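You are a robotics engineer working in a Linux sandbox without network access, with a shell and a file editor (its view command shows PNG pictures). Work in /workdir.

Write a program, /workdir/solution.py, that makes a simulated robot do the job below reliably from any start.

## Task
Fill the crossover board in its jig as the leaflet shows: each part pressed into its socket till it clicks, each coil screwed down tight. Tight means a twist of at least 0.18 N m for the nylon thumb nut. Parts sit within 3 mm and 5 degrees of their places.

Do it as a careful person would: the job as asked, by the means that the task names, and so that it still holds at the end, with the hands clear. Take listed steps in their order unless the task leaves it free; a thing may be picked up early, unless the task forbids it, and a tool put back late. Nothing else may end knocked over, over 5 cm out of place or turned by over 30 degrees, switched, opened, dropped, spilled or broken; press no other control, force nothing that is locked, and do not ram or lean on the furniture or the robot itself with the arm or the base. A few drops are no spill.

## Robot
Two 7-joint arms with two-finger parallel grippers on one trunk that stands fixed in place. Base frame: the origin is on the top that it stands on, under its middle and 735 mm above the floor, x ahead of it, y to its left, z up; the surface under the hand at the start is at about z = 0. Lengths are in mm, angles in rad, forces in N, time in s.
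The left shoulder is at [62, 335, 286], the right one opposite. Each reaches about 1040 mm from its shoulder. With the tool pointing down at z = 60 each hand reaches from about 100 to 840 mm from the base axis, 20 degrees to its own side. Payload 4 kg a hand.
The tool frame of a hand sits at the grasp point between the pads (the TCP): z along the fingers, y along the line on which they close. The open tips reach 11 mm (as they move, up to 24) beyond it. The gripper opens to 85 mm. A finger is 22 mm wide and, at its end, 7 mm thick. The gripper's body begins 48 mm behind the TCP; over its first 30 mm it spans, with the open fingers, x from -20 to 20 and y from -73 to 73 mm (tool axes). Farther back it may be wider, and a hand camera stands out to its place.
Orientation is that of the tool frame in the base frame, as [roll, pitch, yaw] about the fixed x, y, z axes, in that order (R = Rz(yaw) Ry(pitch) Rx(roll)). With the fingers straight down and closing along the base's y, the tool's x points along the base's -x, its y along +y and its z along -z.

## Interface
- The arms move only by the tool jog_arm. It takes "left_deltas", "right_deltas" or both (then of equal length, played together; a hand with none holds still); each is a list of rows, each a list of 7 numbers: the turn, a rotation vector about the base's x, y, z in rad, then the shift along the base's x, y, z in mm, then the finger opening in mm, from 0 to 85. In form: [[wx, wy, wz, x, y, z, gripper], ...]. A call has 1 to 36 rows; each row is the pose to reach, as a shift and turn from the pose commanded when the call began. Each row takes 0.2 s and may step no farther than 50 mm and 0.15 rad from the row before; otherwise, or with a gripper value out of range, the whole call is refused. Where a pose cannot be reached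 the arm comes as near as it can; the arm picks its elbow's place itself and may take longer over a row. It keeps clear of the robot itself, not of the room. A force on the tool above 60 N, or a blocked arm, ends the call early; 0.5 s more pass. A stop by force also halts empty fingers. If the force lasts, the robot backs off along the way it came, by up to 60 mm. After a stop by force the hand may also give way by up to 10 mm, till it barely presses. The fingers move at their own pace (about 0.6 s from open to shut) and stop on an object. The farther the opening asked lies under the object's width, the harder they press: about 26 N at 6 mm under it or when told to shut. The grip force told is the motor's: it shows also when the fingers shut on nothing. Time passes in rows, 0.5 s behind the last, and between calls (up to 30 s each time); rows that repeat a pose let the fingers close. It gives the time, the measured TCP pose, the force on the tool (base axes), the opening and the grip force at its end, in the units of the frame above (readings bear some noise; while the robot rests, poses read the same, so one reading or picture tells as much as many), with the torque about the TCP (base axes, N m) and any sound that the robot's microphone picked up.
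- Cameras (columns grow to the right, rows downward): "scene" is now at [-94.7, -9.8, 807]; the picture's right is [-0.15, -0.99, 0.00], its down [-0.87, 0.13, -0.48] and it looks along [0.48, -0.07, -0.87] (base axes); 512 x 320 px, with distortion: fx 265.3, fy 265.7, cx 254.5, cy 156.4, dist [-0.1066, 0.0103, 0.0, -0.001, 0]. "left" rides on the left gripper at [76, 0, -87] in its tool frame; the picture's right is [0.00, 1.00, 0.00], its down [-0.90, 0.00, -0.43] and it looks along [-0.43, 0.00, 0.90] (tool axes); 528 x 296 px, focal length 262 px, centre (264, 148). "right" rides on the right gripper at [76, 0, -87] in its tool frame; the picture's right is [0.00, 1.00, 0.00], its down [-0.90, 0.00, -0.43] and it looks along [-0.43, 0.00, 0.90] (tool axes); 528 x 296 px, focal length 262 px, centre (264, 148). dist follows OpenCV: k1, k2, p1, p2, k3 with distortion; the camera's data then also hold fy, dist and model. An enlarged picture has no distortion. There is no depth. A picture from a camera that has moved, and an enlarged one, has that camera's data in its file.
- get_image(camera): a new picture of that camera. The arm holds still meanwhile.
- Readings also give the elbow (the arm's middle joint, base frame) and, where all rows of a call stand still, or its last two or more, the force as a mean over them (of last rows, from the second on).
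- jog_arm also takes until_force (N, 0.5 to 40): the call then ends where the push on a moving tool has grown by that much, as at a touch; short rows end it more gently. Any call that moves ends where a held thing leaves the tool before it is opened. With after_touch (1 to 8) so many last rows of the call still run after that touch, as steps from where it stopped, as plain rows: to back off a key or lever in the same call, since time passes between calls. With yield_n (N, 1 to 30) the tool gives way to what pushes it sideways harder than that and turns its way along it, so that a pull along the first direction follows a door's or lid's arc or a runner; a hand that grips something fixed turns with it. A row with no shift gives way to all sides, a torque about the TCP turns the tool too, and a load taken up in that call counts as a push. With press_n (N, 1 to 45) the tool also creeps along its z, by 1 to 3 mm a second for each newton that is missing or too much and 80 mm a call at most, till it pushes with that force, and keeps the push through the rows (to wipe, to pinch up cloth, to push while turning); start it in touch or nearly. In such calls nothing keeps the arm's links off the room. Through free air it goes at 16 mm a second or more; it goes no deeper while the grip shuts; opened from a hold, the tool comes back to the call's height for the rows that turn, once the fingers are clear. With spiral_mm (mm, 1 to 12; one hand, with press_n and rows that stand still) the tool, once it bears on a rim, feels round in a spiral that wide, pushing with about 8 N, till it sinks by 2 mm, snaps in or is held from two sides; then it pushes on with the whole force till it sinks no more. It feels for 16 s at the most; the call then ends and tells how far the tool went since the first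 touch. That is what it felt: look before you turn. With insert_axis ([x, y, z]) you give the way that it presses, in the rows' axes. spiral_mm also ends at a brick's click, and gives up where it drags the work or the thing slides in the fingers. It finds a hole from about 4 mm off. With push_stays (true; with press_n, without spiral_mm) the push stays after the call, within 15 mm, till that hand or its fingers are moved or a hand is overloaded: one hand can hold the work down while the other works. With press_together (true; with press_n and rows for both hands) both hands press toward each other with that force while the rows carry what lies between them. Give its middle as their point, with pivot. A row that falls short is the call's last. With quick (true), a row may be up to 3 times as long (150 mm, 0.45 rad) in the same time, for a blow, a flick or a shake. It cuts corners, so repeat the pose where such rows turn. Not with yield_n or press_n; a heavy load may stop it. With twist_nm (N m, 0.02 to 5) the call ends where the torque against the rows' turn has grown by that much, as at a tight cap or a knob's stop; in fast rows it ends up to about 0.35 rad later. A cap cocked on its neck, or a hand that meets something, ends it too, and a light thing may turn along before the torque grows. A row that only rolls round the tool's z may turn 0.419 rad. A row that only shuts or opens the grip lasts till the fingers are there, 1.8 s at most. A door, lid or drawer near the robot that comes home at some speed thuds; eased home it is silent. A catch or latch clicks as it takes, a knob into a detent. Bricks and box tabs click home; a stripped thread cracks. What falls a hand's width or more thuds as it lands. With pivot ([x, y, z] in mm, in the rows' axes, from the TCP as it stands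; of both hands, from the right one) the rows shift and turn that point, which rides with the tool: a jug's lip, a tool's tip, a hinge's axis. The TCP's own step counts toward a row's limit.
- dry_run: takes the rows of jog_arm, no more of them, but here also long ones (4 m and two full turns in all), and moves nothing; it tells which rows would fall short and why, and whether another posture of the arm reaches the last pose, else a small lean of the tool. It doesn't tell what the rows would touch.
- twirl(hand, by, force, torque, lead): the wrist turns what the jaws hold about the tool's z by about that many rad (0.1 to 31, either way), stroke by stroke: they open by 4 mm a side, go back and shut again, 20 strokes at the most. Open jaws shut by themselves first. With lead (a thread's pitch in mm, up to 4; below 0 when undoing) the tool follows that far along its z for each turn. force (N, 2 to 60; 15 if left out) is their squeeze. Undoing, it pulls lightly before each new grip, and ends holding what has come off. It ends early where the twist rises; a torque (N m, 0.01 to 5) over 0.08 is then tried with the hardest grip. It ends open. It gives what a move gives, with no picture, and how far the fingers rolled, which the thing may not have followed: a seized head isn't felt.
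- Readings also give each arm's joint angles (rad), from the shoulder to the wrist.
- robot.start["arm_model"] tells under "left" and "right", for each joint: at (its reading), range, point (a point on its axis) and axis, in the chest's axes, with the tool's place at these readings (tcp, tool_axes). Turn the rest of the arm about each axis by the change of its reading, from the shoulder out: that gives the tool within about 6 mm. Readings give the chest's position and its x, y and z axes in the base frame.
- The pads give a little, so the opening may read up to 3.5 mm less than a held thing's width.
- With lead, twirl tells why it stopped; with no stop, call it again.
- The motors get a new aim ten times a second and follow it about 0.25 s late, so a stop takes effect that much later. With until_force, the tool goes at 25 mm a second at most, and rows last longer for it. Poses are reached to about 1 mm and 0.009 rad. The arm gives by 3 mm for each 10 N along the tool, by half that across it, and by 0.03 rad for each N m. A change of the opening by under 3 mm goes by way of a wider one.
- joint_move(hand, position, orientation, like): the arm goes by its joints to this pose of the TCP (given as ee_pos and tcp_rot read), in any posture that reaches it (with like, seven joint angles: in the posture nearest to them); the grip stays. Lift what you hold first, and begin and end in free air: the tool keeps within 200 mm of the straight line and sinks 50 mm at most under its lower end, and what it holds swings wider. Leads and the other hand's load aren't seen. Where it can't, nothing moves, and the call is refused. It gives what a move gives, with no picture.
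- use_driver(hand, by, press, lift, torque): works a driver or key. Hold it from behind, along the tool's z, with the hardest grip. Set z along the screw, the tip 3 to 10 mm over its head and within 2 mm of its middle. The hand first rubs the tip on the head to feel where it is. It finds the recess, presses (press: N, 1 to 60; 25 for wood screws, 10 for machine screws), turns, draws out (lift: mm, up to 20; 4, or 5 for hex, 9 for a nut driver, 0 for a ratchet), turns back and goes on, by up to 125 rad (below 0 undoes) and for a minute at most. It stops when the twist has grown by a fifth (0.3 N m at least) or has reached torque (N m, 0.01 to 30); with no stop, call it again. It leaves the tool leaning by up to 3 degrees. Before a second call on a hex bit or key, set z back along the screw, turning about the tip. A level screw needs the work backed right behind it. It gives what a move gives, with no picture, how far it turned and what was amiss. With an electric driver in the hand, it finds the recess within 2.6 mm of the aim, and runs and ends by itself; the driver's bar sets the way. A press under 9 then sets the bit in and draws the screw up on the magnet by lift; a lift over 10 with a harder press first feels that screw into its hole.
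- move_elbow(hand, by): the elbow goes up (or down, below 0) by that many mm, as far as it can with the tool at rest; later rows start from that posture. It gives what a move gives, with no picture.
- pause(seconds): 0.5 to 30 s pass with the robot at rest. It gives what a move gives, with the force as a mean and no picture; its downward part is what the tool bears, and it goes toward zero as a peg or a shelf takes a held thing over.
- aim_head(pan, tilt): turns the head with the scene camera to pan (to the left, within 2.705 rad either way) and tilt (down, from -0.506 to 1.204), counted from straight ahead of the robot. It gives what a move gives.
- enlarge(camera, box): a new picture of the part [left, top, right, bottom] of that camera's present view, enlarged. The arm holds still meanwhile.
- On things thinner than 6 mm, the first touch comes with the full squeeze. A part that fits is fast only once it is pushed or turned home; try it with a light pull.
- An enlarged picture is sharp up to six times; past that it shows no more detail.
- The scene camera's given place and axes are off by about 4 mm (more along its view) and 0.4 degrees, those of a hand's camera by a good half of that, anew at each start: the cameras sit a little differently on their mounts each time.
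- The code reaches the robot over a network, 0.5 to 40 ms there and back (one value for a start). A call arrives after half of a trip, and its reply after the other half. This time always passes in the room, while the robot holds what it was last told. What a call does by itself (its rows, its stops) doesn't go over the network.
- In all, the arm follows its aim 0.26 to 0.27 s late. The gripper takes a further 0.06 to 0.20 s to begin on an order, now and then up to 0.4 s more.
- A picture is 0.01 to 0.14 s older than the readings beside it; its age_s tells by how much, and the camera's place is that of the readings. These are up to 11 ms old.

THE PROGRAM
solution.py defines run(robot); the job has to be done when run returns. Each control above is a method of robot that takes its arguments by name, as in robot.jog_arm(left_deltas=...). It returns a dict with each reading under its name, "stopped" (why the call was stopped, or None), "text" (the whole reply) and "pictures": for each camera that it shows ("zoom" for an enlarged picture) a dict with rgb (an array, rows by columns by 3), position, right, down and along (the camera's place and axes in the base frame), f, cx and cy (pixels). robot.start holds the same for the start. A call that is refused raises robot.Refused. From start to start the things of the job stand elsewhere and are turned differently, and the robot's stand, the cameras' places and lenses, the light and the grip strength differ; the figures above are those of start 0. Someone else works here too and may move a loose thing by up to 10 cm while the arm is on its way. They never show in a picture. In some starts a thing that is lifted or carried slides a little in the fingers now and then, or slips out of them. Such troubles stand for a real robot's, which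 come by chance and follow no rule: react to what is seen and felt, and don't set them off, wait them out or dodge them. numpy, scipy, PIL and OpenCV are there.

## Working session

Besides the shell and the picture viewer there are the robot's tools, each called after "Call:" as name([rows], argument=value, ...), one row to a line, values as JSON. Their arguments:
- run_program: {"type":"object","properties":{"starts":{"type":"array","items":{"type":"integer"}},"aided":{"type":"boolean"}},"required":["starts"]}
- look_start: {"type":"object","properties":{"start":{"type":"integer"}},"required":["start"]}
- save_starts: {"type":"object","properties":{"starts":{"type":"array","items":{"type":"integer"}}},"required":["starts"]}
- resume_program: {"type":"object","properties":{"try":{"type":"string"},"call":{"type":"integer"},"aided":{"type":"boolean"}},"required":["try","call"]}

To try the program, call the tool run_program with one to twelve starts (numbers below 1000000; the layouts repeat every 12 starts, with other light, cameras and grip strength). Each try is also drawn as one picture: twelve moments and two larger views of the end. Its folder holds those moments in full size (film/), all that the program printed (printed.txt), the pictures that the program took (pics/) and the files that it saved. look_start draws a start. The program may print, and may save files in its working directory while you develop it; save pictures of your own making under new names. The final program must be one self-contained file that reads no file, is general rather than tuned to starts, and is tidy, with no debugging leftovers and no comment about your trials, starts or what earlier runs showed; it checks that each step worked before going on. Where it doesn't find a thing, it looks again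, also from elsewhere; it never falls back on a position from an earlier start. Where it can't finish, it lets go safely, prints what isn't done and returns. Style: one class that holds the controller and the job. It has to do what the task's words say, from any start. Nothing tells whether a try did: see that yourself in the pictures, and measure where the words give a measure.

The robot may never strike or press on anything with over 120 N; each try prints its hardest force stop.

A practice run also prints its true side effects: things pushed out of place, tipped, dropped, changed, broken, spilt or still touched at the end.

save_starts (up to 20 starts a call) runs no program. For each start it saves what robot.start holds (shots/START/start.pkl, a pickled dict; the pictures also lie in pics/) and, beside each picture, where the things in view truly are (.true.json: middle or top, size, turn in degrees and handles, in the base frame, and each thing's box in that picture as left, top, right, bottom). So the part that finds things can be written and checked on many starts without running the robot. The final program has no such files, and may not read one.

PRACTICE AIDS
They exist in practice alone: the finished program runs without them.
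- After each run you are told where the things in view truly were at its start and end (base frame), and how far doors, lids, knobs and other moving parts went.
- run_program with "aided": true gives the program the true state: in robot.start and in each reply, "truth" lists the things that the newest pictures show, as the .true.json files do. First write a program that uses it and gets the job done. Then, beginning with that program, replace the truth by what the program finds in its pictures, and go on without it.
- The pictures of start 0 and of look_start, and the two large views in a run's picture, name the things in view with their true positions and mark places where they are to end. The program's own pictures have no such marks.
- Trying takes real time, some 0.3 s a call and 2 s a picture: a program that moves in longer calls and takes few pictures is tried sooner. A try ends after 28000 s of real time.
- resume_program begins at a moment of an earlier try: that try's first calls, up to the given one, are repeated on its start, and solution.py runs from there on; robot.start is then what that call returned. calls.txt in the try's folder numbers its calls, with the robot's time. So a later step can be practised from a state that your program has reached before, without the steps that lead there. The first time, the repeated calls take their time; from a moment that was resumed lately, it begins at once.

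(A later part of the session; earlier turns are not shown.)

```bash
cd /workdir && cat src/00_head.py src/10_geometry.py src/15_arm.py
```

```text
"""Fill the crossover board: coils onto their studs, thumb nuts tight, then the plug-in parts.

The plug-in parts lie on their sides. One hand picks a part up, the other takes it over by its top
end, and presses it into its socket. Things are measured by fitting their edges in enlarged pictures
of the hand cameras, which are first calibrated on the rings of the sockets.

Lengths are in mm and poses are 4 x 4 matrices. A part's frame sits in the middle of its body, with
x along its row of pins and z from the pins to its top. The board's frame sits on top of its middle
socket, with x toward the studs.
"""
from bisect import bisect_left
from functools import lru_cache
from itertools import islice, product
from types import SimpleNamespace as Record

import cv2
import numpy as np
from scipy.optimize import least_squares, minimize
from scipy.spatial.transform import Rotation

HANDS = ("left", "right")
DEG = np.pi / 180
X, Y, Z = np.eye(3)


def kind_of_part(colour, size, pitch=0.0, bore=0.0, is_round=False, keyed=False):
    return Record(colour=colour, half=np.array(size) / 2, pitch=pitch, bore=bore, is_round=is_round, keyed=keyed)


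KINDS = {
    "large coil": kind_of_part("coil", (55.8, 55.8, 24), bore=7.4, is_round=True),
    "medium coil": kind_of_part("coil", (45.8, 45.8, 20), bore=7.4, is_round=True),
    "small coil": kind_of_part("coil", (35.8, 35.8, 17), bore=7.4, is_round=True),
    "thumb nut": kind_of_part("white", (23.6, 23.6, 14), bore=6.6, is_round=True),
    "resistor": kind_of_part("white", (30, 11, 16), pitch=21),
    "red capacitor": kind_of_part("red", (26, 11, 20), pitch=18),
    "yellow capacitor": kind_of_part("yellow", (32, 18, 28), pitch=24),
    "blue capacitor": kind_of_part("blue", (20, 20, 34), pitch=8, is_round=True),
    "fuse": kind_of_part("orange", (20, 9, 16), pitch=13),
    "grey terminal block": kind_of_part("grey", (21, 14, 17), pitch=10.5, keyed=True),
    "green terminal block": kind_of_part("green", (21, 14, 17), pitch=10.5, keyed=True),
    "rack": kind_of_part("wood", (110, 210, 12)),
    "carton": kind_of_part("wood", (158, 239, 80)),
}
# A nut is a dished wheel on a narrower boss: radius and height of the wheel's two rims, and the depth of the dish.
NUT_RIMS, NUT_DISH = ((11.45, 7.0), (11.7, -3.5)), 1.2
PIN_LENGTH = 6.0
LIMB_RADIUS = 54.0
HAND_CAMERA = np.array([[0, -0.9018, -0.4321, 76], [1, 0, 0, 0], [0, -0.4321, 0.9018, -87], [0, 0, 0, 1]])

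# How far a hand comes in along its fingers, and the wrist's stroke on a nut (rad).
APPROACH = 55.0
STROKE = 4.4
# The fingers are told to close this far under a part's width. A nut gets this twist (N m).
SQUEEZE = 9.0
NUT_TORQUE = 0.3
# The play of each open finger beside a part, the room then wanted round the hand, and what that choice costs.
GRIP_PLAYS = ((5, 3, 0), (3, 2, 0.8), (2, 1, 2))

# The leaflet: each stud's coil and place, and in their order the parts with their sockets (x, y, turn).
# A terminal block has its wire holes on its +y face, which the turn brings to the board's front.
STUDS = (("large coil", 57, 88), ("medium coil", 57, 0), ("small coil", 57, -85))
SOCKETS = (
    ("resistor", 0, 76, 0), ("resistor", 0, 0, 0), ("resistor", 0, -38, 0),
    ("red capacitor", -48, 66, 90), ("red capacitor", -48, -66, 90),
    ("yellow capacitor", 0, 38, 0), ("yellow capacitor", 0, -76, 0),
    ("blue capacitor", 0, 114, 0), ("blue capacitor", 0, -114, 0),
    ("fuse", -48, 22, 90),
    ("green terminal block", -48, 110, 90), ("grey terminal block", -48, -22, 90), ("grey terminal block", -48, -110, 90),
)
SOCKET_HEIGHT = 7.0
SOCKET_LEVEL = 20.8
STUD_EXCESS = 10.0
THREAD_LENGTH = 6.7
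BENCH_HALF_WIDTH = 590.0

# The corners of the tent that the leaflet forms, over the middle of its footprint.
LEAFLET = np.array([(x, y, z) for x, z in ((-96, 0), (96, 0), (61, 257)) for y in (-211, 211)], float)

# Ranges of hue and saturation, once the table has its usual tint.
TABLE_TINT = np.float32([0.95, 1.0, 1.05])
HUES = {"red": (340, 8, 0.5, 1), "orange": (8, 33, 0.62, 1), "yellow": (40, 68, 0.62, 1), "green": (95, 158, 0.35, 1),
        "teal": (162, 200, 0.4, 1), "blue": (202, 250, 0.55, 1), "wood": (12, 48, 0.2, 0.95)}


# ---------------------------------------------------------------- poses and solids

def unit(v):
    v = np.asarray(v, float)
    return v / np.maximum(np.linalg.norm(v, axis=-1, keepdims=True), 1e-9)


def turn(axis, angle):
    """Rotation matrices about the coordinate axis 0, 1 or 2, for an angle or an array of angles."""
    c, s = np.cos(angle), np.sin(angle)
    i, j = (axis + 1) % 3, (axis + 2) % 3
    R = np.zeros(np.shape(angle) + (3, 3))
    R[..., axis, axis] = 1
    R[..., i, i], R[..., j, j], R[..., j, i], R[..., i, j] = c, c, s, -s
    return R


def spin(vector):
    return Rotation.from_rotvec(vector).as_matrix()


def spin_of(R):
    return Rotation.from_matrix(R).as_rotvec()


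def axes(z, x):
    """The rotation with this z axis whose x axis is nearest to the given one."""
    z = unit(z)
    y = unit(np.cross(z, x))
    return np.stack([np.cross(y, z), y, z + 0 * y], -1)


def pose(p=(0, 0, 0), R=np.eye(3)):
    p, R = np.asarray(p, float), np.asarray(R, float)
    T = np.zeros(np.broadcast_shapes(p.shape[:-1], R.shape[:-2]) + (4, 4))
    T[..., :3, :3], T[..., :3, 3], T[..., 3, 3] = R, p, 1
    return T


def inverse(T):
    return np.linalg.inv(T)


def placed(T, points):
    """Points (n, 3) given in the frame or frames T, in the outer frame."""
    return np.asarray(points, float) @ np.swapaxes(T[..., :3, :3], -1, -2) + T[..., None, :3, 3]


def shifted(T, by):
    return pose(T[..., :3, 3] + by, T[..., :3, :3])


def gap(A, B):
    """Distance and angle between two poses."""
    return np.linalg.norm(A[:3, 3] - B[:3, 3]), np.linalg.norm(spin_of(A[:3, :3] @ B[:3, :3].T))


def straight(A, B, step=40.0):
    """Poses along the straight way from one pose to another."""
    distance, angle = gap(A, B)
    shares = np.linspace(0, 1, int(max(distance / step, angle / 0.13)) + 2)[1:, None]
    return pose(A[:3, 3] + shares * (B - A)[:3, 3], spin(shares * spin_of(B[:3, :3] @ A[:3, :3].T)) @ A[:3, :3])


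def solid(T, half, is_round=False):
    """A box, or a cylinder about its z axis."""
    return Record(T=T, half=np.asarray(half, float), is_round=is_round)


def block(x, y, z, T=np.eye(4), is_round=False):
    """The solid between these limits in the frame T."""
    limits = np.sort([x, y, z], axis=1)
    return solid(T @ pose(limits.mean(1)), (limits[:, 1] - limits[:, 0]) / 2, is_round)


def moved(T, solids):
    return [solid(T @ s.T, s.half, s.is_round) for s in solids]


def distance_to(solids, points):
    """Signed distance from points (.., 3) to the nearest of the solids."""
    nearest = np.full(points.shape[:-1], np.inf)
    for s in solids:
        local = np.abs((points - s.T[:3, 3]) @ s.T[:3, :3])
        out = local - s.half
        if s.is_round:
            out[..., 0], out[..., 1] = np.hypot(local[..., 0], local[..., 1]) - s.half[0], -s.half[0]
        inside = np.minimum(np.maximum(np.maximum(out[..., 0], out[..., 1]), out[..., 2]), 0)
        out = np.maximum(out, 0)
        nearest = np.minimum(nearest, np.sqrt(np.einsum("...i,...i", out, out)) + inside)
    return nearest


def clearance(solids, points, enough=20.0, floor=0.0):
    """The distance from points (.., 3) to the solids and to the floor level, as far as it is less than enough."""
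    result, flat = np.minimum(points[..., 2] - floor, enough), points.reshape(-1, 3)
    low, high = flat.min(0), flat.max(0)
    for s in solids:
        extent = np.abs(s.T[:3, :3]) @ s.half + enough
        if (s.T[:3, 3] - extent < high).all() and (s.T[:3, 3] + extent > low).all():
            result = np.minimum(result, distance_to([s], points))
    return result


def skin(s, spacing):
    """Points on a solid's surface."""
    ticks = [np.linspace(-h, h, int(np.ceil(2 * h / spacing)) + 1) for h in s.half]
    grid = np.stack(np.meshgrid(*ticks), -1).reshape(-1, 3)
    grid = grid[np.isclose(np.abs(grid), s.half).any(1)]
    if s.is_round:
        grid[:, :2] = unit(grid[:, :2]) * np.abs(grid[:, :2]).max(1, keepdims=True)
    return placed(s.T, grid)


def hidden(solids, points, eye, swell=0.0):
    """Whether one of the solids stands between the eye and each point."""
    result = np.zeros(points.shape[:-1], bool)
    for s in solids:
        start = (points - s.T[:3, 3]) @ s.T[:3, :3]
        way = (eye - points) @ s.T[:3, :3] + 1e-9
        ends = (-(s.half + swell) - start) / way, (s.half + swell - start) / way
        enter, leave = np.minimum(*ends), np.maximum(*ends)
        if s.is_round:
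            a, b = (way[..., :2] ** 2).sum(-1), (way * start)[..., :2].sum(-1)
            root = np.sqrt(np.maximum(b * b - a * ((start[..., :2] ** 2).sum(-1) - (s.half[0] + swell) ** 2), 0))
            enter[..., 0], leave[..., 0] = (-b - root) / a, (-b + root) / a
        result |= np.maximum(enter.max(-1), 0) < np.minimum(leave.min(-1), 1)
    return result


def part_solids(name, T=np.eye(4)):
    """A part's body, and a slab round its pins."""
    kind = KINDS[name]
    solids = [solid(T, kind.half, kind.is_round)]
    if kind.pitch:
        w, foot = kind.pitch / 2 + 0.7, -kind.half[2]
        solids.append(block((-w, w), (-0.7, 0.7), (foot - PIN_LENGTH, foot), T))
    return solids


def tip_reach(opening):
    """How far the finger tips stand beyond the TCP."""
    return np.sqrt(57.5 ** 2 - (opening / 2 - 5.5) ** 2) - 33.3


def finger_solids(opening):
    tip, solids = tip_reach(opening), []
    for x, inner, outer, back, front in ((11, 0, 7, 37.5, 0), (7.5, 7, 13.2, 40, 6.5), (12, 0, 31, 57, 38)):
        solids += [block((-x, x), side * (opening / 2 + np.array([inner, outer])), (tip - back, tip - front))
                   for side in (1, -1)]
    return solids


@lru_cache(maxsize=None)
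def hand_solids(opening):
    """The gripper with its cameras and the wrist, in the tool frame."""
    span = max(66, opening / 2 + 31)
    return finger_solids(opening) + [
        block((-20, 20), (-span, span), (-100, min(-48, tip_reach(opening) - 57))),
        block((-20, 20), (opening / 2 - 6, span), (-60, tip_reach(opening) - 55)),
        block((-20, 20), (6 - opening / 2, -span), (-60, tip_reach(opening) - 55)),
        block((-38, 38), (-38, 38), (-275, -100), is_round=True),
        block((-53, -30), (-17, 17), (-123, -82)),
        block((64, 100), (-14, 14), (-117, -81)),
        block((35, 70), (-6, 6), (-127, -103)),
        block((35, 80), (-46, 46), (-170, -131)),
    ]


@lru_cache(maxsize=None)
def hand_skin(opening):
    """Points on the fingers, and points on the rest of the hand."""
    solids = hand_solids(opening)
    return (np.vstack([skin(s, 5.5) for s in solids[:2]] + [skin(s, 8) for s in solids[2:4]]),
            np.vstack([skin(s, 14) for s in solids[4:6]] + [skin(s, 24) for s in solids[6:]]))


# ---------------------------------------------------------------- the arms

def arm_of(model, chest):
    """An arm's links and axes with all joints at zero."""
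    P, A = np.vstack([model["point"], model["tcp"]]) + chest, unit(model["axis"])
    R = np.array(model["tool_axes"]).T
    for i, angle in enumerate(model["at"]):
        back = spin(-angle * A[i])
        P[i + 1:], A[i + 1:], R = (P[i + 1:] - P[i]) @ back.T + P[i], A[i + 1:] @ back.T, back @ R
    axis = np.abs(A).argmax(1)
    low, high = np.array(model["range"]).T
    upper, fore, hand = np.diff(P[[1, 3, 5, 7], 2])
    return Record(axis=axis, sign=np.sign(A[np.arange(7), axis]), base=P[0], links=np.diff(P, axis=0), tool=np.round(R),
                  low=low, high=high, shoulder=np.r_[P[0, :2], P[1, 2]], upper=upper, fore=fore, hand=hand)


def forward(arm, q):
    """The places of the joints (.., 7, 3) and the tool's pose."""
    R, places = np.eye(3), [np.broadcast_to(arm.base, q.shape[:-1] + (3,))]
    for i in range(7):
        R = R @ turn(arm.axis[i], arm.sign[i] * q[..., i])
        places.append(places[-1] + R @ arm.links[i])
    return np.stack(places[:-1], -2), pose(places[-1], R @ arm.tool)


def ball_joint(R):
    return np.stack([np.arctan2(R[..., 1, 2], R[..., 0, 2]), np.arccos(np.clip(R[..., 2, 2], -1, 1)),
                     np.arctan2(R[..., 2, 1], -R[..., 2, 0])], -1)


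def backward(arm, T, swivel):
    """Joint angles for tool poses and swivels of the elbow (broadcast), and their room to the limits."""
    wrist = T[..., :3, 3] - arm.hand * T[..., :3, 2]
    aim, a, b = wrist - arm.shoulder + np.zeros(np.shape(swivel) + (3,)), arm.upper, arm.fore
    for _ in range(3):
        way = unit(aim)
        bend = np.arccos(np.clip(((aim * aim).sum(-1) - a * a - b * b) / (2 * a * b), -1, 1))
        up = unit(Z - way * way[..., 2:])
        out = up * np.cos(swivel)[..., None] + np.cross(way, up) * np.sin(swivel)[..., None]
        lift = np.arctan2(b * np.sin(bend), a + b * np.cos(bend))[..., None]
        z, y = way * np.cos(lift) + out * np.sin(lift), np.cross(out, way)
        upper = np.stack([np.cross(y, z), y, z], -1)
        rest = np.swapaxes(upper @ turn(1, bend), -1, -2) @ T[..., :3, :3] @ arm.tool.T
        q = np.concatenate([ball_joint(upper), bend[..., None], ball_joint(rest)], -1) * arm.sign
        miss = wrist - forward(arm, q)[0][..., 5, :]
        aim = aim + miss
    backward_lean = np.abs(q[..., 2]) > 2
    q[backward_lean, :3] = q[backward_lean, :3] * [1, -1, 1] - np.pi * np.sign(q[backward_lean, :3]) * [1, 0, 1]
    room = np.minimum(q - arm.low, arm.high - q)
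    room[..., 3] = np.minimum(3 * (arm.high[3] - q[..., 3]), q[..., 3] - 0.15)
    room[..., 5] = np.minimum(room[..., 5], np.abs(q[..., 5]))
    return q, np.where(np.linalg.norm(miss, axis=-1) < 4, room.min(-1), -1.0)


def posture(arm, T):
    """Joint angles for tool poses with the elbow up, and their strain: 0 at ease, infinite out of reach."""
    q, room = backward(arm, T[..., None, :, :], np.array([0, -20, 20]) * DEG)
    strain = 6 * np.maximum(0.65 - np.maximum(room, 0), 0) ** 2 + np.maximum(np.abs(q[..., 4]) - 1.6, 0)
    return q[..., 0, :], np.where(room[..., 0] > 0.12, strain @ [0.5, 0.25, 0.25], np.inf)


def limb_points(places):
    """Points along the upper arm and the forearm."""
    share = np.linspace(0, 1, 7)[:, None]
    return np.concatenate([places[..., [a], :] * (1 - share) + places[..., [b], :] * share for a, b in ((1, 3), (3, 5))], -2)[..., 2:, :]


def rod(a, b, radius, excess=0.0):
    return solid(pose((a + b) / 2, axes(b - a, (0.6, 0.7, 0.4))), (radius, radius, np.linalg.norm(b - a) / 2 + excess), True)


def limb_solids(places):
    """The upper arm and the forearm."""
    return [rod(places[1], places[3], LIMB_RADIUS + 12, 45), rod(places[3], places[5], LIMB_RADIUS, 45)]


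def trunk_solids(arms):
    """What stands still of the robot: the head's pole with its foot and plate, and the arms' bases."""
    return [rod(0 * Z, 42 * Z, 51), block((-110, 66), (-27, 27), (55, 92)), rod(np.r_[-6, 0, 80], np.r_[-140, 0, 650], 22)] + [
        s for arm in arms for s in (rod(arm.base * [1, 1, 0], arm.base, 49), rod(arm.base, arm.shoulder, 57, 30))]


def other(hand):
    return HANDS[hand == "left"]


# The turns of the tool, and the lines of sight in its camera, among which a viewpoint is chosen.
LOOKING_DOWN = np.array([spin(tilt * DEG * turn(2, way * DEG) @ X) @ turn(2, yaw * DEG) @ axes(-Z, X)
                         for tilt, way in [(0, 0), *product((22, 44), range(0, 360, 45))] for yaw in range(0, 360, 30)])
SIGHT_LINES = unit(list(product((-0.38, 0, 0.38), (-0.3, -0.03), [1])))

# The ways tried between two poses: the height to rise to at both ends, and a station between (bearing, reach, height).
DETOURS = [(0, None), (90, None), (130, None), (180, None), (130, (-15, 380, 230)), (250, None), (200, (-15, 380, 230)), (330, None),
           *product((0, 140, 220), product((-20, -45, 15), (450, 320, 560), (180, 320)))]
```

```bash
cd /workdir && cat src/20_fit.py src/28_parts.py
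```

```text
# ---------------------------------------------------------------- fitting shapes to pictures

EDGE, TUBE, PIN, MARK = range(4)


def project(view, points):
    local = (points - view.T[:3, 3]) @ view.T[:3, :3]
    return view.centre + view.f * local[..., :2] / np.maximum(local[..., 2:], 1)


def on_level(view, pixels, z):
    """Where the rays through these pixels meet the height z."""
    flat = (np.asarray(pixels, float) - view.centre) / view.f
    ray = np.concatenate([flat, np.ones_like(flat[..., :1])], -1) @ view.T[:3, :3].T
    return view.T[:3, 3] + ray * (z - view.T[2, 3]) / np.minimum(ray[..., 2:], -1e-3)


def in_picture(view, pixels, border=2):
    return ((pixels >= border) & (pixels < np.array(view.rgb.shape[1::-1]) - 1 - border)).all(-1)


def sample(image, pixels):
    """The image's values at a two-dimensional array of pixels."""
    return cv2.remap(image, pixels.astype(np.float32), None, cv2.INTER_LINEAR, borderMode=cv2.BORDER_REPLICATE)


@lru_cache(maxsize=None)
def edges_of(name):
    """Points along a part's edges: place, direction, the two faces' normals, rounding and sort."""
    kind, rows = KINDS[name], []
    half, bevel = kind.half, 0.3 if kind.bore else 0.8

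    def along(length):
        return np.linspace(1.5 - length, length - 1.5, max(4, int(length * 0.7)))

    if kind.is_round:
        rims, dish = (NUT_RIMS, NUT_DISH) if name == "thumb nut" else (((half[0], half[2]), (half[0], -half[2])), 0)
        for angle, end in product(np.arange(36) * 10 * DEG, (1, -1)):
            out, way = turn(2, angle) @ X, turn(2, angle) @ Y
            radius, height = rims[end < 0]
            rows.append((out * (radius - bevel) + Z * (height - end * bevel), way, out, end * Z, bevel, EDGE))
            if kind.bore and round(angle / DEG) % 20 == 0:
                rows.append((out * kind.bore / 2 + end * Z * (half[2] - dish), way, end * Z, end * Z, 0, MARK))
        if kind.colour != "coil":
            rows += [(z * Z, side * Z, 0 * Z, 0 * Z, half[0], TUBE) for z in along(half[2]) for side in (1, -1) if z > rims[1][1]]
    else:
        for i, a, b in product(range(3), (1, -1), (1, -1)):
            way, n1, n2 = np.roll(np.eye(3), -i, 0) * [[1], [a], [b]]
            rows += [((n1 + n2) * (half - bevel) + way * t, way, n1, n2, bevel, EDGE) for t in along(half[i])]
    if kind.pitch:
        rows += [(side * kind.pitch / 2 * X - (half[2] + d) * Z, Z, 0 * Z, 0 * Z, 0, PIN)
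                 for side in (1, -1) for d in np.linspace(1.2, 5.2, 6)]
    if kind.keyed:
        for x, (out, way), side, t in product((5.4, -5.4), ((X, Z), (Z, X)), (3, -3), (1.4, -1.4)):
            rows.append((np.array([x, half[1], -0.5]) + side * out + t * way, way, Y, Y, 0, MARK))
    point, way, n1, n2, radius, sort = map(np.array, zip(*rows))
    return Record(point=point, way=way, n1=n1, n2=n2, radius=radius, sort=sort)


def outline(name, T, view, blinds=()):
    """A part's edges at one or many poses: places, pixels, outward normals in the picture and weights."""
    e, kind = edges_of(name), KINDS[name]
    R = T[..., :3, :3]
    eye = (view.T[:3, 3] - T[..., None, :3, 3]) @ R
    sight = unit(eye - e.point)
    facing = (sight * e.n1).sum(-1), (sight * e.n2).sum(-1)
    front, back = np.maximum(*facing), np.minimum(*facing)
    out = unit(np.cross(e.way, sight))
    out *= np.where((out * (e.n1 + e.n2)).sum(-1) < 0, -1, 1)[..., None]
    crease = (back > 0) & (e.sort == EDGE)
    local = e.point + e.radius[:, None] * np.where(crease[..., None], unit(e.n1 + e.n2), out)
    weight = np.where(crease, 0.4 * np.clip(back * 8, 0, 1), front > 0)
    weight = np.where(e.sort == MARK, np.clip(front * 4 - 0.8, 0, 1), weight)
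    steep = np.abs((sight * e.way).sum(-1)) > 0.95
    weight = np.where((e.sort == TUBE) | (e.sort == PIN), ~steep, weight)
    pins = e.sort == PIN
    weight[..., pins] *= ~hidden(part_solids(name)[:1], local[..., pins, :], eye, 0.6)
    points = placed(T, local) if T.ndim == 2 else local @ np.swapaxes(R, -1, -2) + T[:, None, :3, 3]
    pixels = project(view, points)
    way = project(view, points + e.way @ np.swapaxes(R, -1, -2)) - pixels
    normal = unit(way[..., ::-1] * [1, -1])
    outward = project(view, points + out @ np.swapaxes(R, -1, -2)) - pixels
    normal *= np.where((normal * outward).sum(-1) < 0, -1, 1)[..., None]
    weight *= in_picture(view, pixels) & ~hidden(blinds, points, view.T[:3, 3], 0.7)
    rim = ((e.sort == EDGE) & ~crease) | (e.sort == TUBE)
    return Record(points=points, pixels=pixels, normal=normal, weight=weight, rim=rim, pins=pins, kind=kind)


def edge_tensor(view):
    """The colour gradient's structure tensor, in units of the picture's faint edges."""
    if view.tensor is None:
        image = cv2.GaussianBlur(np.sqrt(view.rgb.astype(np.float32) + 6), (0, 0), 0.9)
        gx, gy = cv2.Sobel(image, cv2.CV_32F, 1, 0) / 8, cv2.Sobel(image, cv2.CV_32F, 0, 1) / 8
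        tensor = np.dstack([(gx * gx).sum(-1), (gx * gy).sum(-1), (gy * gy).sum(-1)])
        grain = np.sqrt(np.median(tensor[..., 0] + tensor[..., 2]))
        view.tensor = tensor / max(0.16, 3 * grain) ** 2
    return view.tensor


def edge_strength(tensor, normal):
    """How strong an edge with this normal is."""
    c, s = normal[..., 0], normal[..., 1]
    across = tensor[..., 0] * c * c + 2 * tensor[..., 1] * c * s + tensor[..., 2] * s * s
    along = tensor[..., 0] + tensor[..., 2] - across
    return np.maximum(np.sqrt(np.maximum(across, 0)) - 0.8 * np.sqrt(np.maximum(along, 0)), 0)


def pixels_per_mm(view, point):
    return view.f / max((point - view.T[:3, 3]) @ view.T[:3, 2], 1)


def rough_fits(name, views, poses, shifts, slack, count):
    """The best of these poses, each at the best of the shifts, by edges within the slack and by colour."""
    centre, total = poses[:, :3, 3].mean(0), 0
    bins = turn(2, np.arange(12) * 15 * DEG)[:, :2, 0]
    for view in views:
        scale = pixels_per_mm(view, centre)
        size = 2 * int(slack * scale) + 1
        strength = [edge_strength(edge_tensor(view), normal).astype(np.float32) for normal in bins]
        maps = [cv2.blur(cv2.dilate(s / (s + 1), np.ones((size, size))), (size, size)) - 0.4 for s in strength]
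        colour = colour_map(view, KINDS[name].colour)
        maps = np.pad(np.array(maps + [0.5 * (colour - 0.5)], np.float32), ((0, 0), (1, 1), (1, 1)))
        _, height, width = maps.shape
        move = np.rint(project(view, centre + shifts) - project(view, centre)).astype(np.int32)
        scores = []
        for some in np.array_split(poses, 1 + len(poses) * len(shifts) // 12000):
            o = outline(name, some, view, view.blinds if len(poses) < 200 else ())
            order = np.argsort(-o.weight, 1, kind="stable")[:, :(o.weight > 0).sum(1).max():1 + (len(poses) > 500)]
            pixels, normal = (np.take_along_axis(a, order[..., None], 1) for a in (o.pixels, o.normal))
            weight, rim = (np.take_along_axis(a, order, 1) for a in (o.weight, o.rim))
            layer = np.rint(np.arctan2(normal[..., 1], normal[..., 0]) / (15 * DEG)).astype(np.int32) % 12
            score = 0
            for at, layers, weights in ((pixels, layer, weight),
                                        ((pixels - normal * (slack + 1) * scale)[:, ::2], 12, (weight * rim)[:, ::2] * 2)):
                at = np.rint(at).astype(np.int32) + 1
                u = np.clip(at[..., 0, None] + move[:, 0], 0, width - 1)
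                v = np.clip(at[..., 1, None] + move[:, 1], 0, height - 1)
                found = maps.ravel()[(np.asarray(layers)[..., None] * height + v) * width + u]
                score = score + (weights[:, None].astype(np.float32) @ found)[:, 0]
            scores.append(score)
        total = total + np.vstack(scores)
    best, fits = total.argmax(1), []
    for k in np.argsort(-total.max(1)):
        T = shifted(poses[k], shifts[best[k]])
        if all(gap(T, other)[0] > 2 * slack or gap(T, other)[1] > 14 * DEG for other in fits):
            fits.append(T)
        if len(fits) == count:
            break
    return fits


def fine_fit(name, views, T, prior, reaches=(2.5, 2, 1.5, 1.2, 0.9, 0.6, 0.5, 0.4)):
    """Pull a pose onto the edges in the views. The prior is a pose and a 6 x 6 stiffness (shift, turn)."""
    home, stiffness = prior
    for reach in reaches:
        A = stiffness + np.diag([0.1] * 3 + [10] * 3)
        b = stiffness @ np.r_[home[:3, 3] - T[:3, 3], spin_of(home[:3, :3] @ T[:3, :3].T)]
        for view in views:
            o, scale = outline(name, T, view, view.blinds), pixels_per_mm(view, T[:3, 3])
            use = o.weight > 0
            if use.sum() < 4:
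                continue
            span = np.where(o.pins[use], max(reach, 1.5), max(reach, 1.5 / scale))[:, None]
            steps = span * np.linspace(-1, 1, 41)
            normal = o.normal[use, None]
            strength = edge_strength(sample(edge_tensor(view), o.pixels[use, None] + normal * steps[..., None] * scale), normal)
            peaks = (strength[:, 1:-1] >= strength[:, :-2]) & (strength[:, 1:-1] > strength[:, 2:])
            merit = peaks * np.sqrt(strength[:, 1:-1]) * (1 - 0.7 * (steps / span)[:, 1:-1] ** 2)
            k, rows = merit.argmax(1) + 1, np.arange(len(steps))
            blurred = np.minimum(strength, 3)
            offset = np.where(o.pins[use], (blurred * steps).sum(1) / (blurred.sum(1) + 1e-6), steps[rows, k])
            found = np.where(o.pins[use], strength.max(1), strength[rows, k] * (merit.max(1) > 0))
            weight = o.weight[use] * found / (found + 1) / (1 + (offset / (0.5 * span[:, 0])) ** 2) / 0.3 ** 2
            points = o.points[use]
            way = np.stack([((project(view, points + d) - o.pixels[use]) * normal[:, 0]).sum(-1) for d in np.eye(3)], -1)
            J = np.hstack([way, np.cross(points - T[:3, 3], way)]) / scale
            A, b = A + J.T @ (J * weight[:, None]), b + J.T @ (weight * offset)
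        step = np.linalg.solve(A, b)
        T = pose(T[:3, 3] + step[:3], spin(step[3:]) @ T[:3, :3])
    return T


def judge(name, views, T):
    """How well a pose explains the views: a score to compare poses, and shares that edges and colour bear out."""
    score, weight, rims, colours, pins = 0, 1, [], [], []
    for view in views:
        o, scale = outline(name, T, view, view.blinds), pixels_per_mm(view, T[:3, 3])
        normal = o.normal[:, None]
        steps = np.where(o.pins, 0.9, 0.3)[:, None, None] * np.linspace(-1, 1, 7)[:, None] * scale
        strength = edge_strength(sample(edge_tensor(view), o.pixels[:, None] + normal * steps), normal).max(1)
        strength = strength / (strength + 1)
        colour = sample(colour_map(view, o.kind.colour), o.pixels[:, None] + normal * scale * np.array([[-1.2], [1.5]]))
        score += o.weight @ (strength - 0.35 + 0.4 * o.rim * (colour[:, 0] - colour[:, 1] - 0.3))
        weight, seen = weight + o.weight.sum(), o.weight > 0
        rims += list(strength[seen & o.rim])
        colours += list(colour[seen & o.rim, 0])
        pins += list(strength[seen & o.pins])
    share = [np.sum(v) / max(len(v), least) for v, least in ((rims, 10), (colours, 10), (pins, 1))]
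    return Record(name=name, T=T, score=score, quality=score / weight, edges=share[0], colour=share[1], pins=share[2], seen=weight)


def stiffness_of(R, shift, angle):
    """Stiffness for a prior with these spreads (mm, degrees) along and about the axes R."""
    K = np.zeros((6, 6))
    K[:3, :3] = R / np.square(shift) @ R.T
    K[3:, 3:] = R / np.square(np.multiply(angle, DEG)) @ R.T
    return K


def lying_fit(name, views, T, reaches=(2.5, 2, 1.5, 1.2, 0.9, 0.6, 0.5, 0.4)):
    """A fine fit that keeps the height and the tilt; a round part may roll."""
    R = T[:3, :3]
    stiffness = stiffness_of(np.eye(3), (20, 20, 0.03), (0.05, 0.05, 20))
    if KINDS[name].is_round and abs(R[2, 2]) < 0.5:
        stiffness[3:, 3:] = stiffness_of(axes(Z, R[:, 2]), (1, 1, 1), (30, 0.05, 20))[3:, 3:]
    return fine_fit(name, views, T, (T, stiffness), reaches)


def grid_of(reach, step, heights=(0,)):
    ticks = np.arange(-reach, reach + step / 2, step)
    return np.array(list(product(ticks, ticks, heights)), float)


def window(view, point, radius, scale):
    """The piece of a view round a point, at about so many pixels to the mm."""
    zoom, middle = min(1.0, scale / pixels_per_mm(view, point)), project(view, point)
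    reach, size = radius * pixels_per_mm(view, point), np.array(view.rgb.shape[1::-1])
    (left, top), (right, bottom) = np.clip(middle - reach, 0, size - 24).astype(int), np.clip(middle + reach, 24, size).astype(int)
    centre = (view.centre - (left, top) + 0.5) * zoom - 0.5

    def cut(image):
        return cv2.resize(image[top:bottom, left:right], None, fx=zoom, fy=zoom, interpolation=cv2.INTER_AREA)

    piece = new_view(cut(view.rgb), view.f * zoom, centre, view.T, view.blinds)
    colour_map(view, "white")
    piece.colours = {name: cut(mask) for name, mask in view.colours.items()}
    return piece


# ---------------------------------------------------------------- measuring a loose part

def names_for(colour):
    """The parts that a spot of this colour may be."""
    alike = ("white", "grey") if colour in ("white", "grey") else (colour,)
    return [name for name, kind in KINDS.items() if kind.colour in alike]


def extent(name, way):
    """How far a part's body reaches from its middle along directions in its own frame."""
    kind, way = KINDS[name], np.abs(way)
    return np.hypot(way[..., 0], way[..., 1]) * kind.half[0] + way[..., 2] * kind.half[2] if kind.is_round else way @ kind.half


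def resting_turns(name):
    """The ways in which a part can rest on a level surface."""
    kind, side, yaws = KINDS[name], turn(0, 90 * DEG), turn(2, np.arange(0, 360, 6) * DEG)
    if kind.bore:
        return [np.eye(3)[None], yaws[:30] @ side]
    if kind.is_round:
        return [np.vstack([yaws @ side @ turn(2, roll * DEG) for roll in (0, 60, 120)]), yaws[:30:3] @ side @ side]
    lying = np.vstack([yaws @ side, yaws @ side.T]) if kind.keyed else yaws @ side
    return [lying, yaws[:60 if kind.keyed else 30] @ side @ side, yaws @ turn(1, 90 * DEG)]


def leaning_turns(name):
    """Turns that cover the ways in which a part can lean on something."""
    kind, side = KINDS[name], turn(0, 90 * DEG)
    leans = spin(np.vstack([tilt * DEG * turn(2, np.arange(0, 360, 360 / count) * DEG) @ X for tilt, count in ((14, 6), (30, 12), (46, 16))]))
    if kind.bore:
        return leans
    if kind.is_round:
        return np.array([turn(2, yaw * DEG) @ turn(0, tilt * DEG) for yaw in range(0, 360, 10) for tilt in (0, 25, 45, 60, 75, 105, 120, 135)])
    return (turn(2, np.arange(0, 360, 12) * DEG)[:, None] @ np.vstack([leans @ side, np.eye(3)[None]])).reshape(-1, 3, 3)


def lowest(name, T):
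    return T[2, 3] - extent(name, T[2, :3])


def free_fit(name, views, T, reaches=(3.5, 3, 2.5, 2, 1.5, 1.2, 0.9, 0.6, 0.5, 0.4)):
    """A fine fit that may tilt and rise, but not sink into the table."""
    T = fine_fit(name, views, T, (T, stiffness_of(np.eye(3), (5, 5, 5), (20, 20, 20))), reaches)
    if lowest(name, T) < -0.2:
        T = shifted(T, -lowest(name, T) * Z)
        T = fine_fit(name, views, T, (T, stiffness_of(np.eye(3), (5, 5, 0.03), (3, 3, 20))), reaches[-4:])
    return judge(name, views, T)


def best_of(fits):
    return max(fits, key=lambda fit: fit.score)


def rather(fit, rival):
    """A fit, unless its less likely rival explains the views clearly better."""
    return rival if rival.score > fit.score + 0.12 * abs(fit.score) + 4 else fit


def polished(name, views, fit):
    """The best of the level fits right round this one."""
    close = [window(view, fit.T[:3, 3], KINDS[name].half.max() + 16, 4) for view in views]
    poses = pose(fit.T[:3, 3], turn(2, np.arange(-4, 5) * DEG) @ fit.T[:3, :3])
    fits = [judge(name, views, lying_fit(name, views, T, (0.7, 0.5, 0.4))) for T in rough_fits(name, close, poses, grid_of(2.4, 0.4), 0.3, 3)]
    return best_of([fit] + fits)


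def measure(name, views, place, levels=(0,), taken=()):
    """The pose of a part near a place that explains the views best, if it rests on one of these levels."""
    coarse, fits = [window(view, place, KINDS[name].half.max() + 36, 2.2) for view in views], []
    shifts = grid_of(18, 1.5)
    shifts = shifts[(np.linalg.norm(shifts, axis=1) < 20) & ((distance_to(taken, place + shifts) > 3) | ~shifts.any(1))]
    for level, turns in product(levels, resting_turns(name)):
        poses = pose(np.r_[place[:2], level + extent(name, turns[0, 2])], turns)
        fits += [judge(name, views, lying_fit(name, views, T))
                 for T in rough_fits(name, coarse, poses, shifts, 1.0, 4 if len(turns) > 1 and not fits else 1)]
    fit = best_of(polished(name, views, fit) for fit in sorted(fits, key=lambda fit: -fit.score)[:2])
    if fit.quality < 0.08 and fit.colour < 0.5:
        return fit
    poses = pose(np.r_[fit.T[:2, 3], max(levels) + KINDS[name].half.min()], leaning_turns(name))
    shifts = grid_of(7.5, 2.5, np.arange(min(levels) - max(levels), 12, 3.5))
    starts = [fit.T] + (rough_fits(name, coarse, poses, shifts, 1.6, 8) if fit.quality < 0.72 else [])
    return rather(fit, best_of(free_fit(name, views, T) for T in starts))


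def is_sound(fit):
    return fit.quality > 0.33 and fit.score > 42 and fit.colour > 0.25


def identify(views, spot, levels, taken):
    """The parts that the views show at a spot, apart from the solids already taken."""
    names, parts = names_for(spot.colour), []
    for name, kind in KINDS.items():
        if kind.colour in HUES and kind.colour != "wood" and name not in names:
            if sample(colour_map(views[0], kind.colour), project(views[0], spot.place + grid_of(12, 3))[None]).mean() > 0.25:
                names.append(name)
    for fit in sorted((measure(name, views, spot.place, levels, taken) for name in names), key=lambda fit: -fit.score):
        body = part_solids(fit.name, fit.T)[0]
        if is_sound(fit) and distance_to(taken, np.vstack([skin(body, 6), fit.T[None, :3, 3]])).min() > -3:
            parts.append(fit)
            taken = [*taken, body]
    return parts


def measure_held(name, views, tool, T):
    """A held part's pose: it may have slid and turned between the pads, and a round one about its own axis."""
    kind, R = KINDS[name], tool[:3, :3]
    stiffness = stiffness_of(R, (4, 0.1, 4), (0.4, 10, 0.4))
    if kind.is_round:
        stiffness[3:, 3:] = stiffness_of(axes(T[:3, 2], R[:, 1]), (1, 1, 1), (10, 0.4, 25))[3:, 3:]
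    close = [window(view, T[:3, 3], kind.half.max() + 22, 3.5) for view in views]
    poses = pose(T[:3, 3], spin(np.arange(-30, 31, 3)[:, None] * DEG * R[:, 1]) @ T[:3, :3])
    slid = rough_fits(name, close, poses, grid_of(9, 0.75)[:, [0, 2, 1]] @ R.T, 0.5, 4)

    def fitted(start, reaches=(0.9, 0.7, 0.5, 0.4, 0.3)):
        return judge(name, views, fine_fit(name, views, start, (start, stiffness), reaches))

    fit = best_of([fitted(T), fitted(T, (2, 1.5, 1.2, 0.9, 0.6, 0.4, 0.3))] + [fitted(P) for P in slid if gap(P, T)[0] < 2.5 and gap(P, T)[1] < 0.1])
    fit = rather(fit, best_of(map(fitted, slid)))
    if kind.keyed or kind.is_round and kind.pitch:
        turned = best_of(judge(name, views, fit.T @ pose(R=turn(2, angle * DEG))) for angle in ([180] if kind.keyed else range(10, 180, 10)))
        fit = fitted(turned.T) if turned.score > fit.score + (4 if kind.keyed else 1) else fit
    return fit
```

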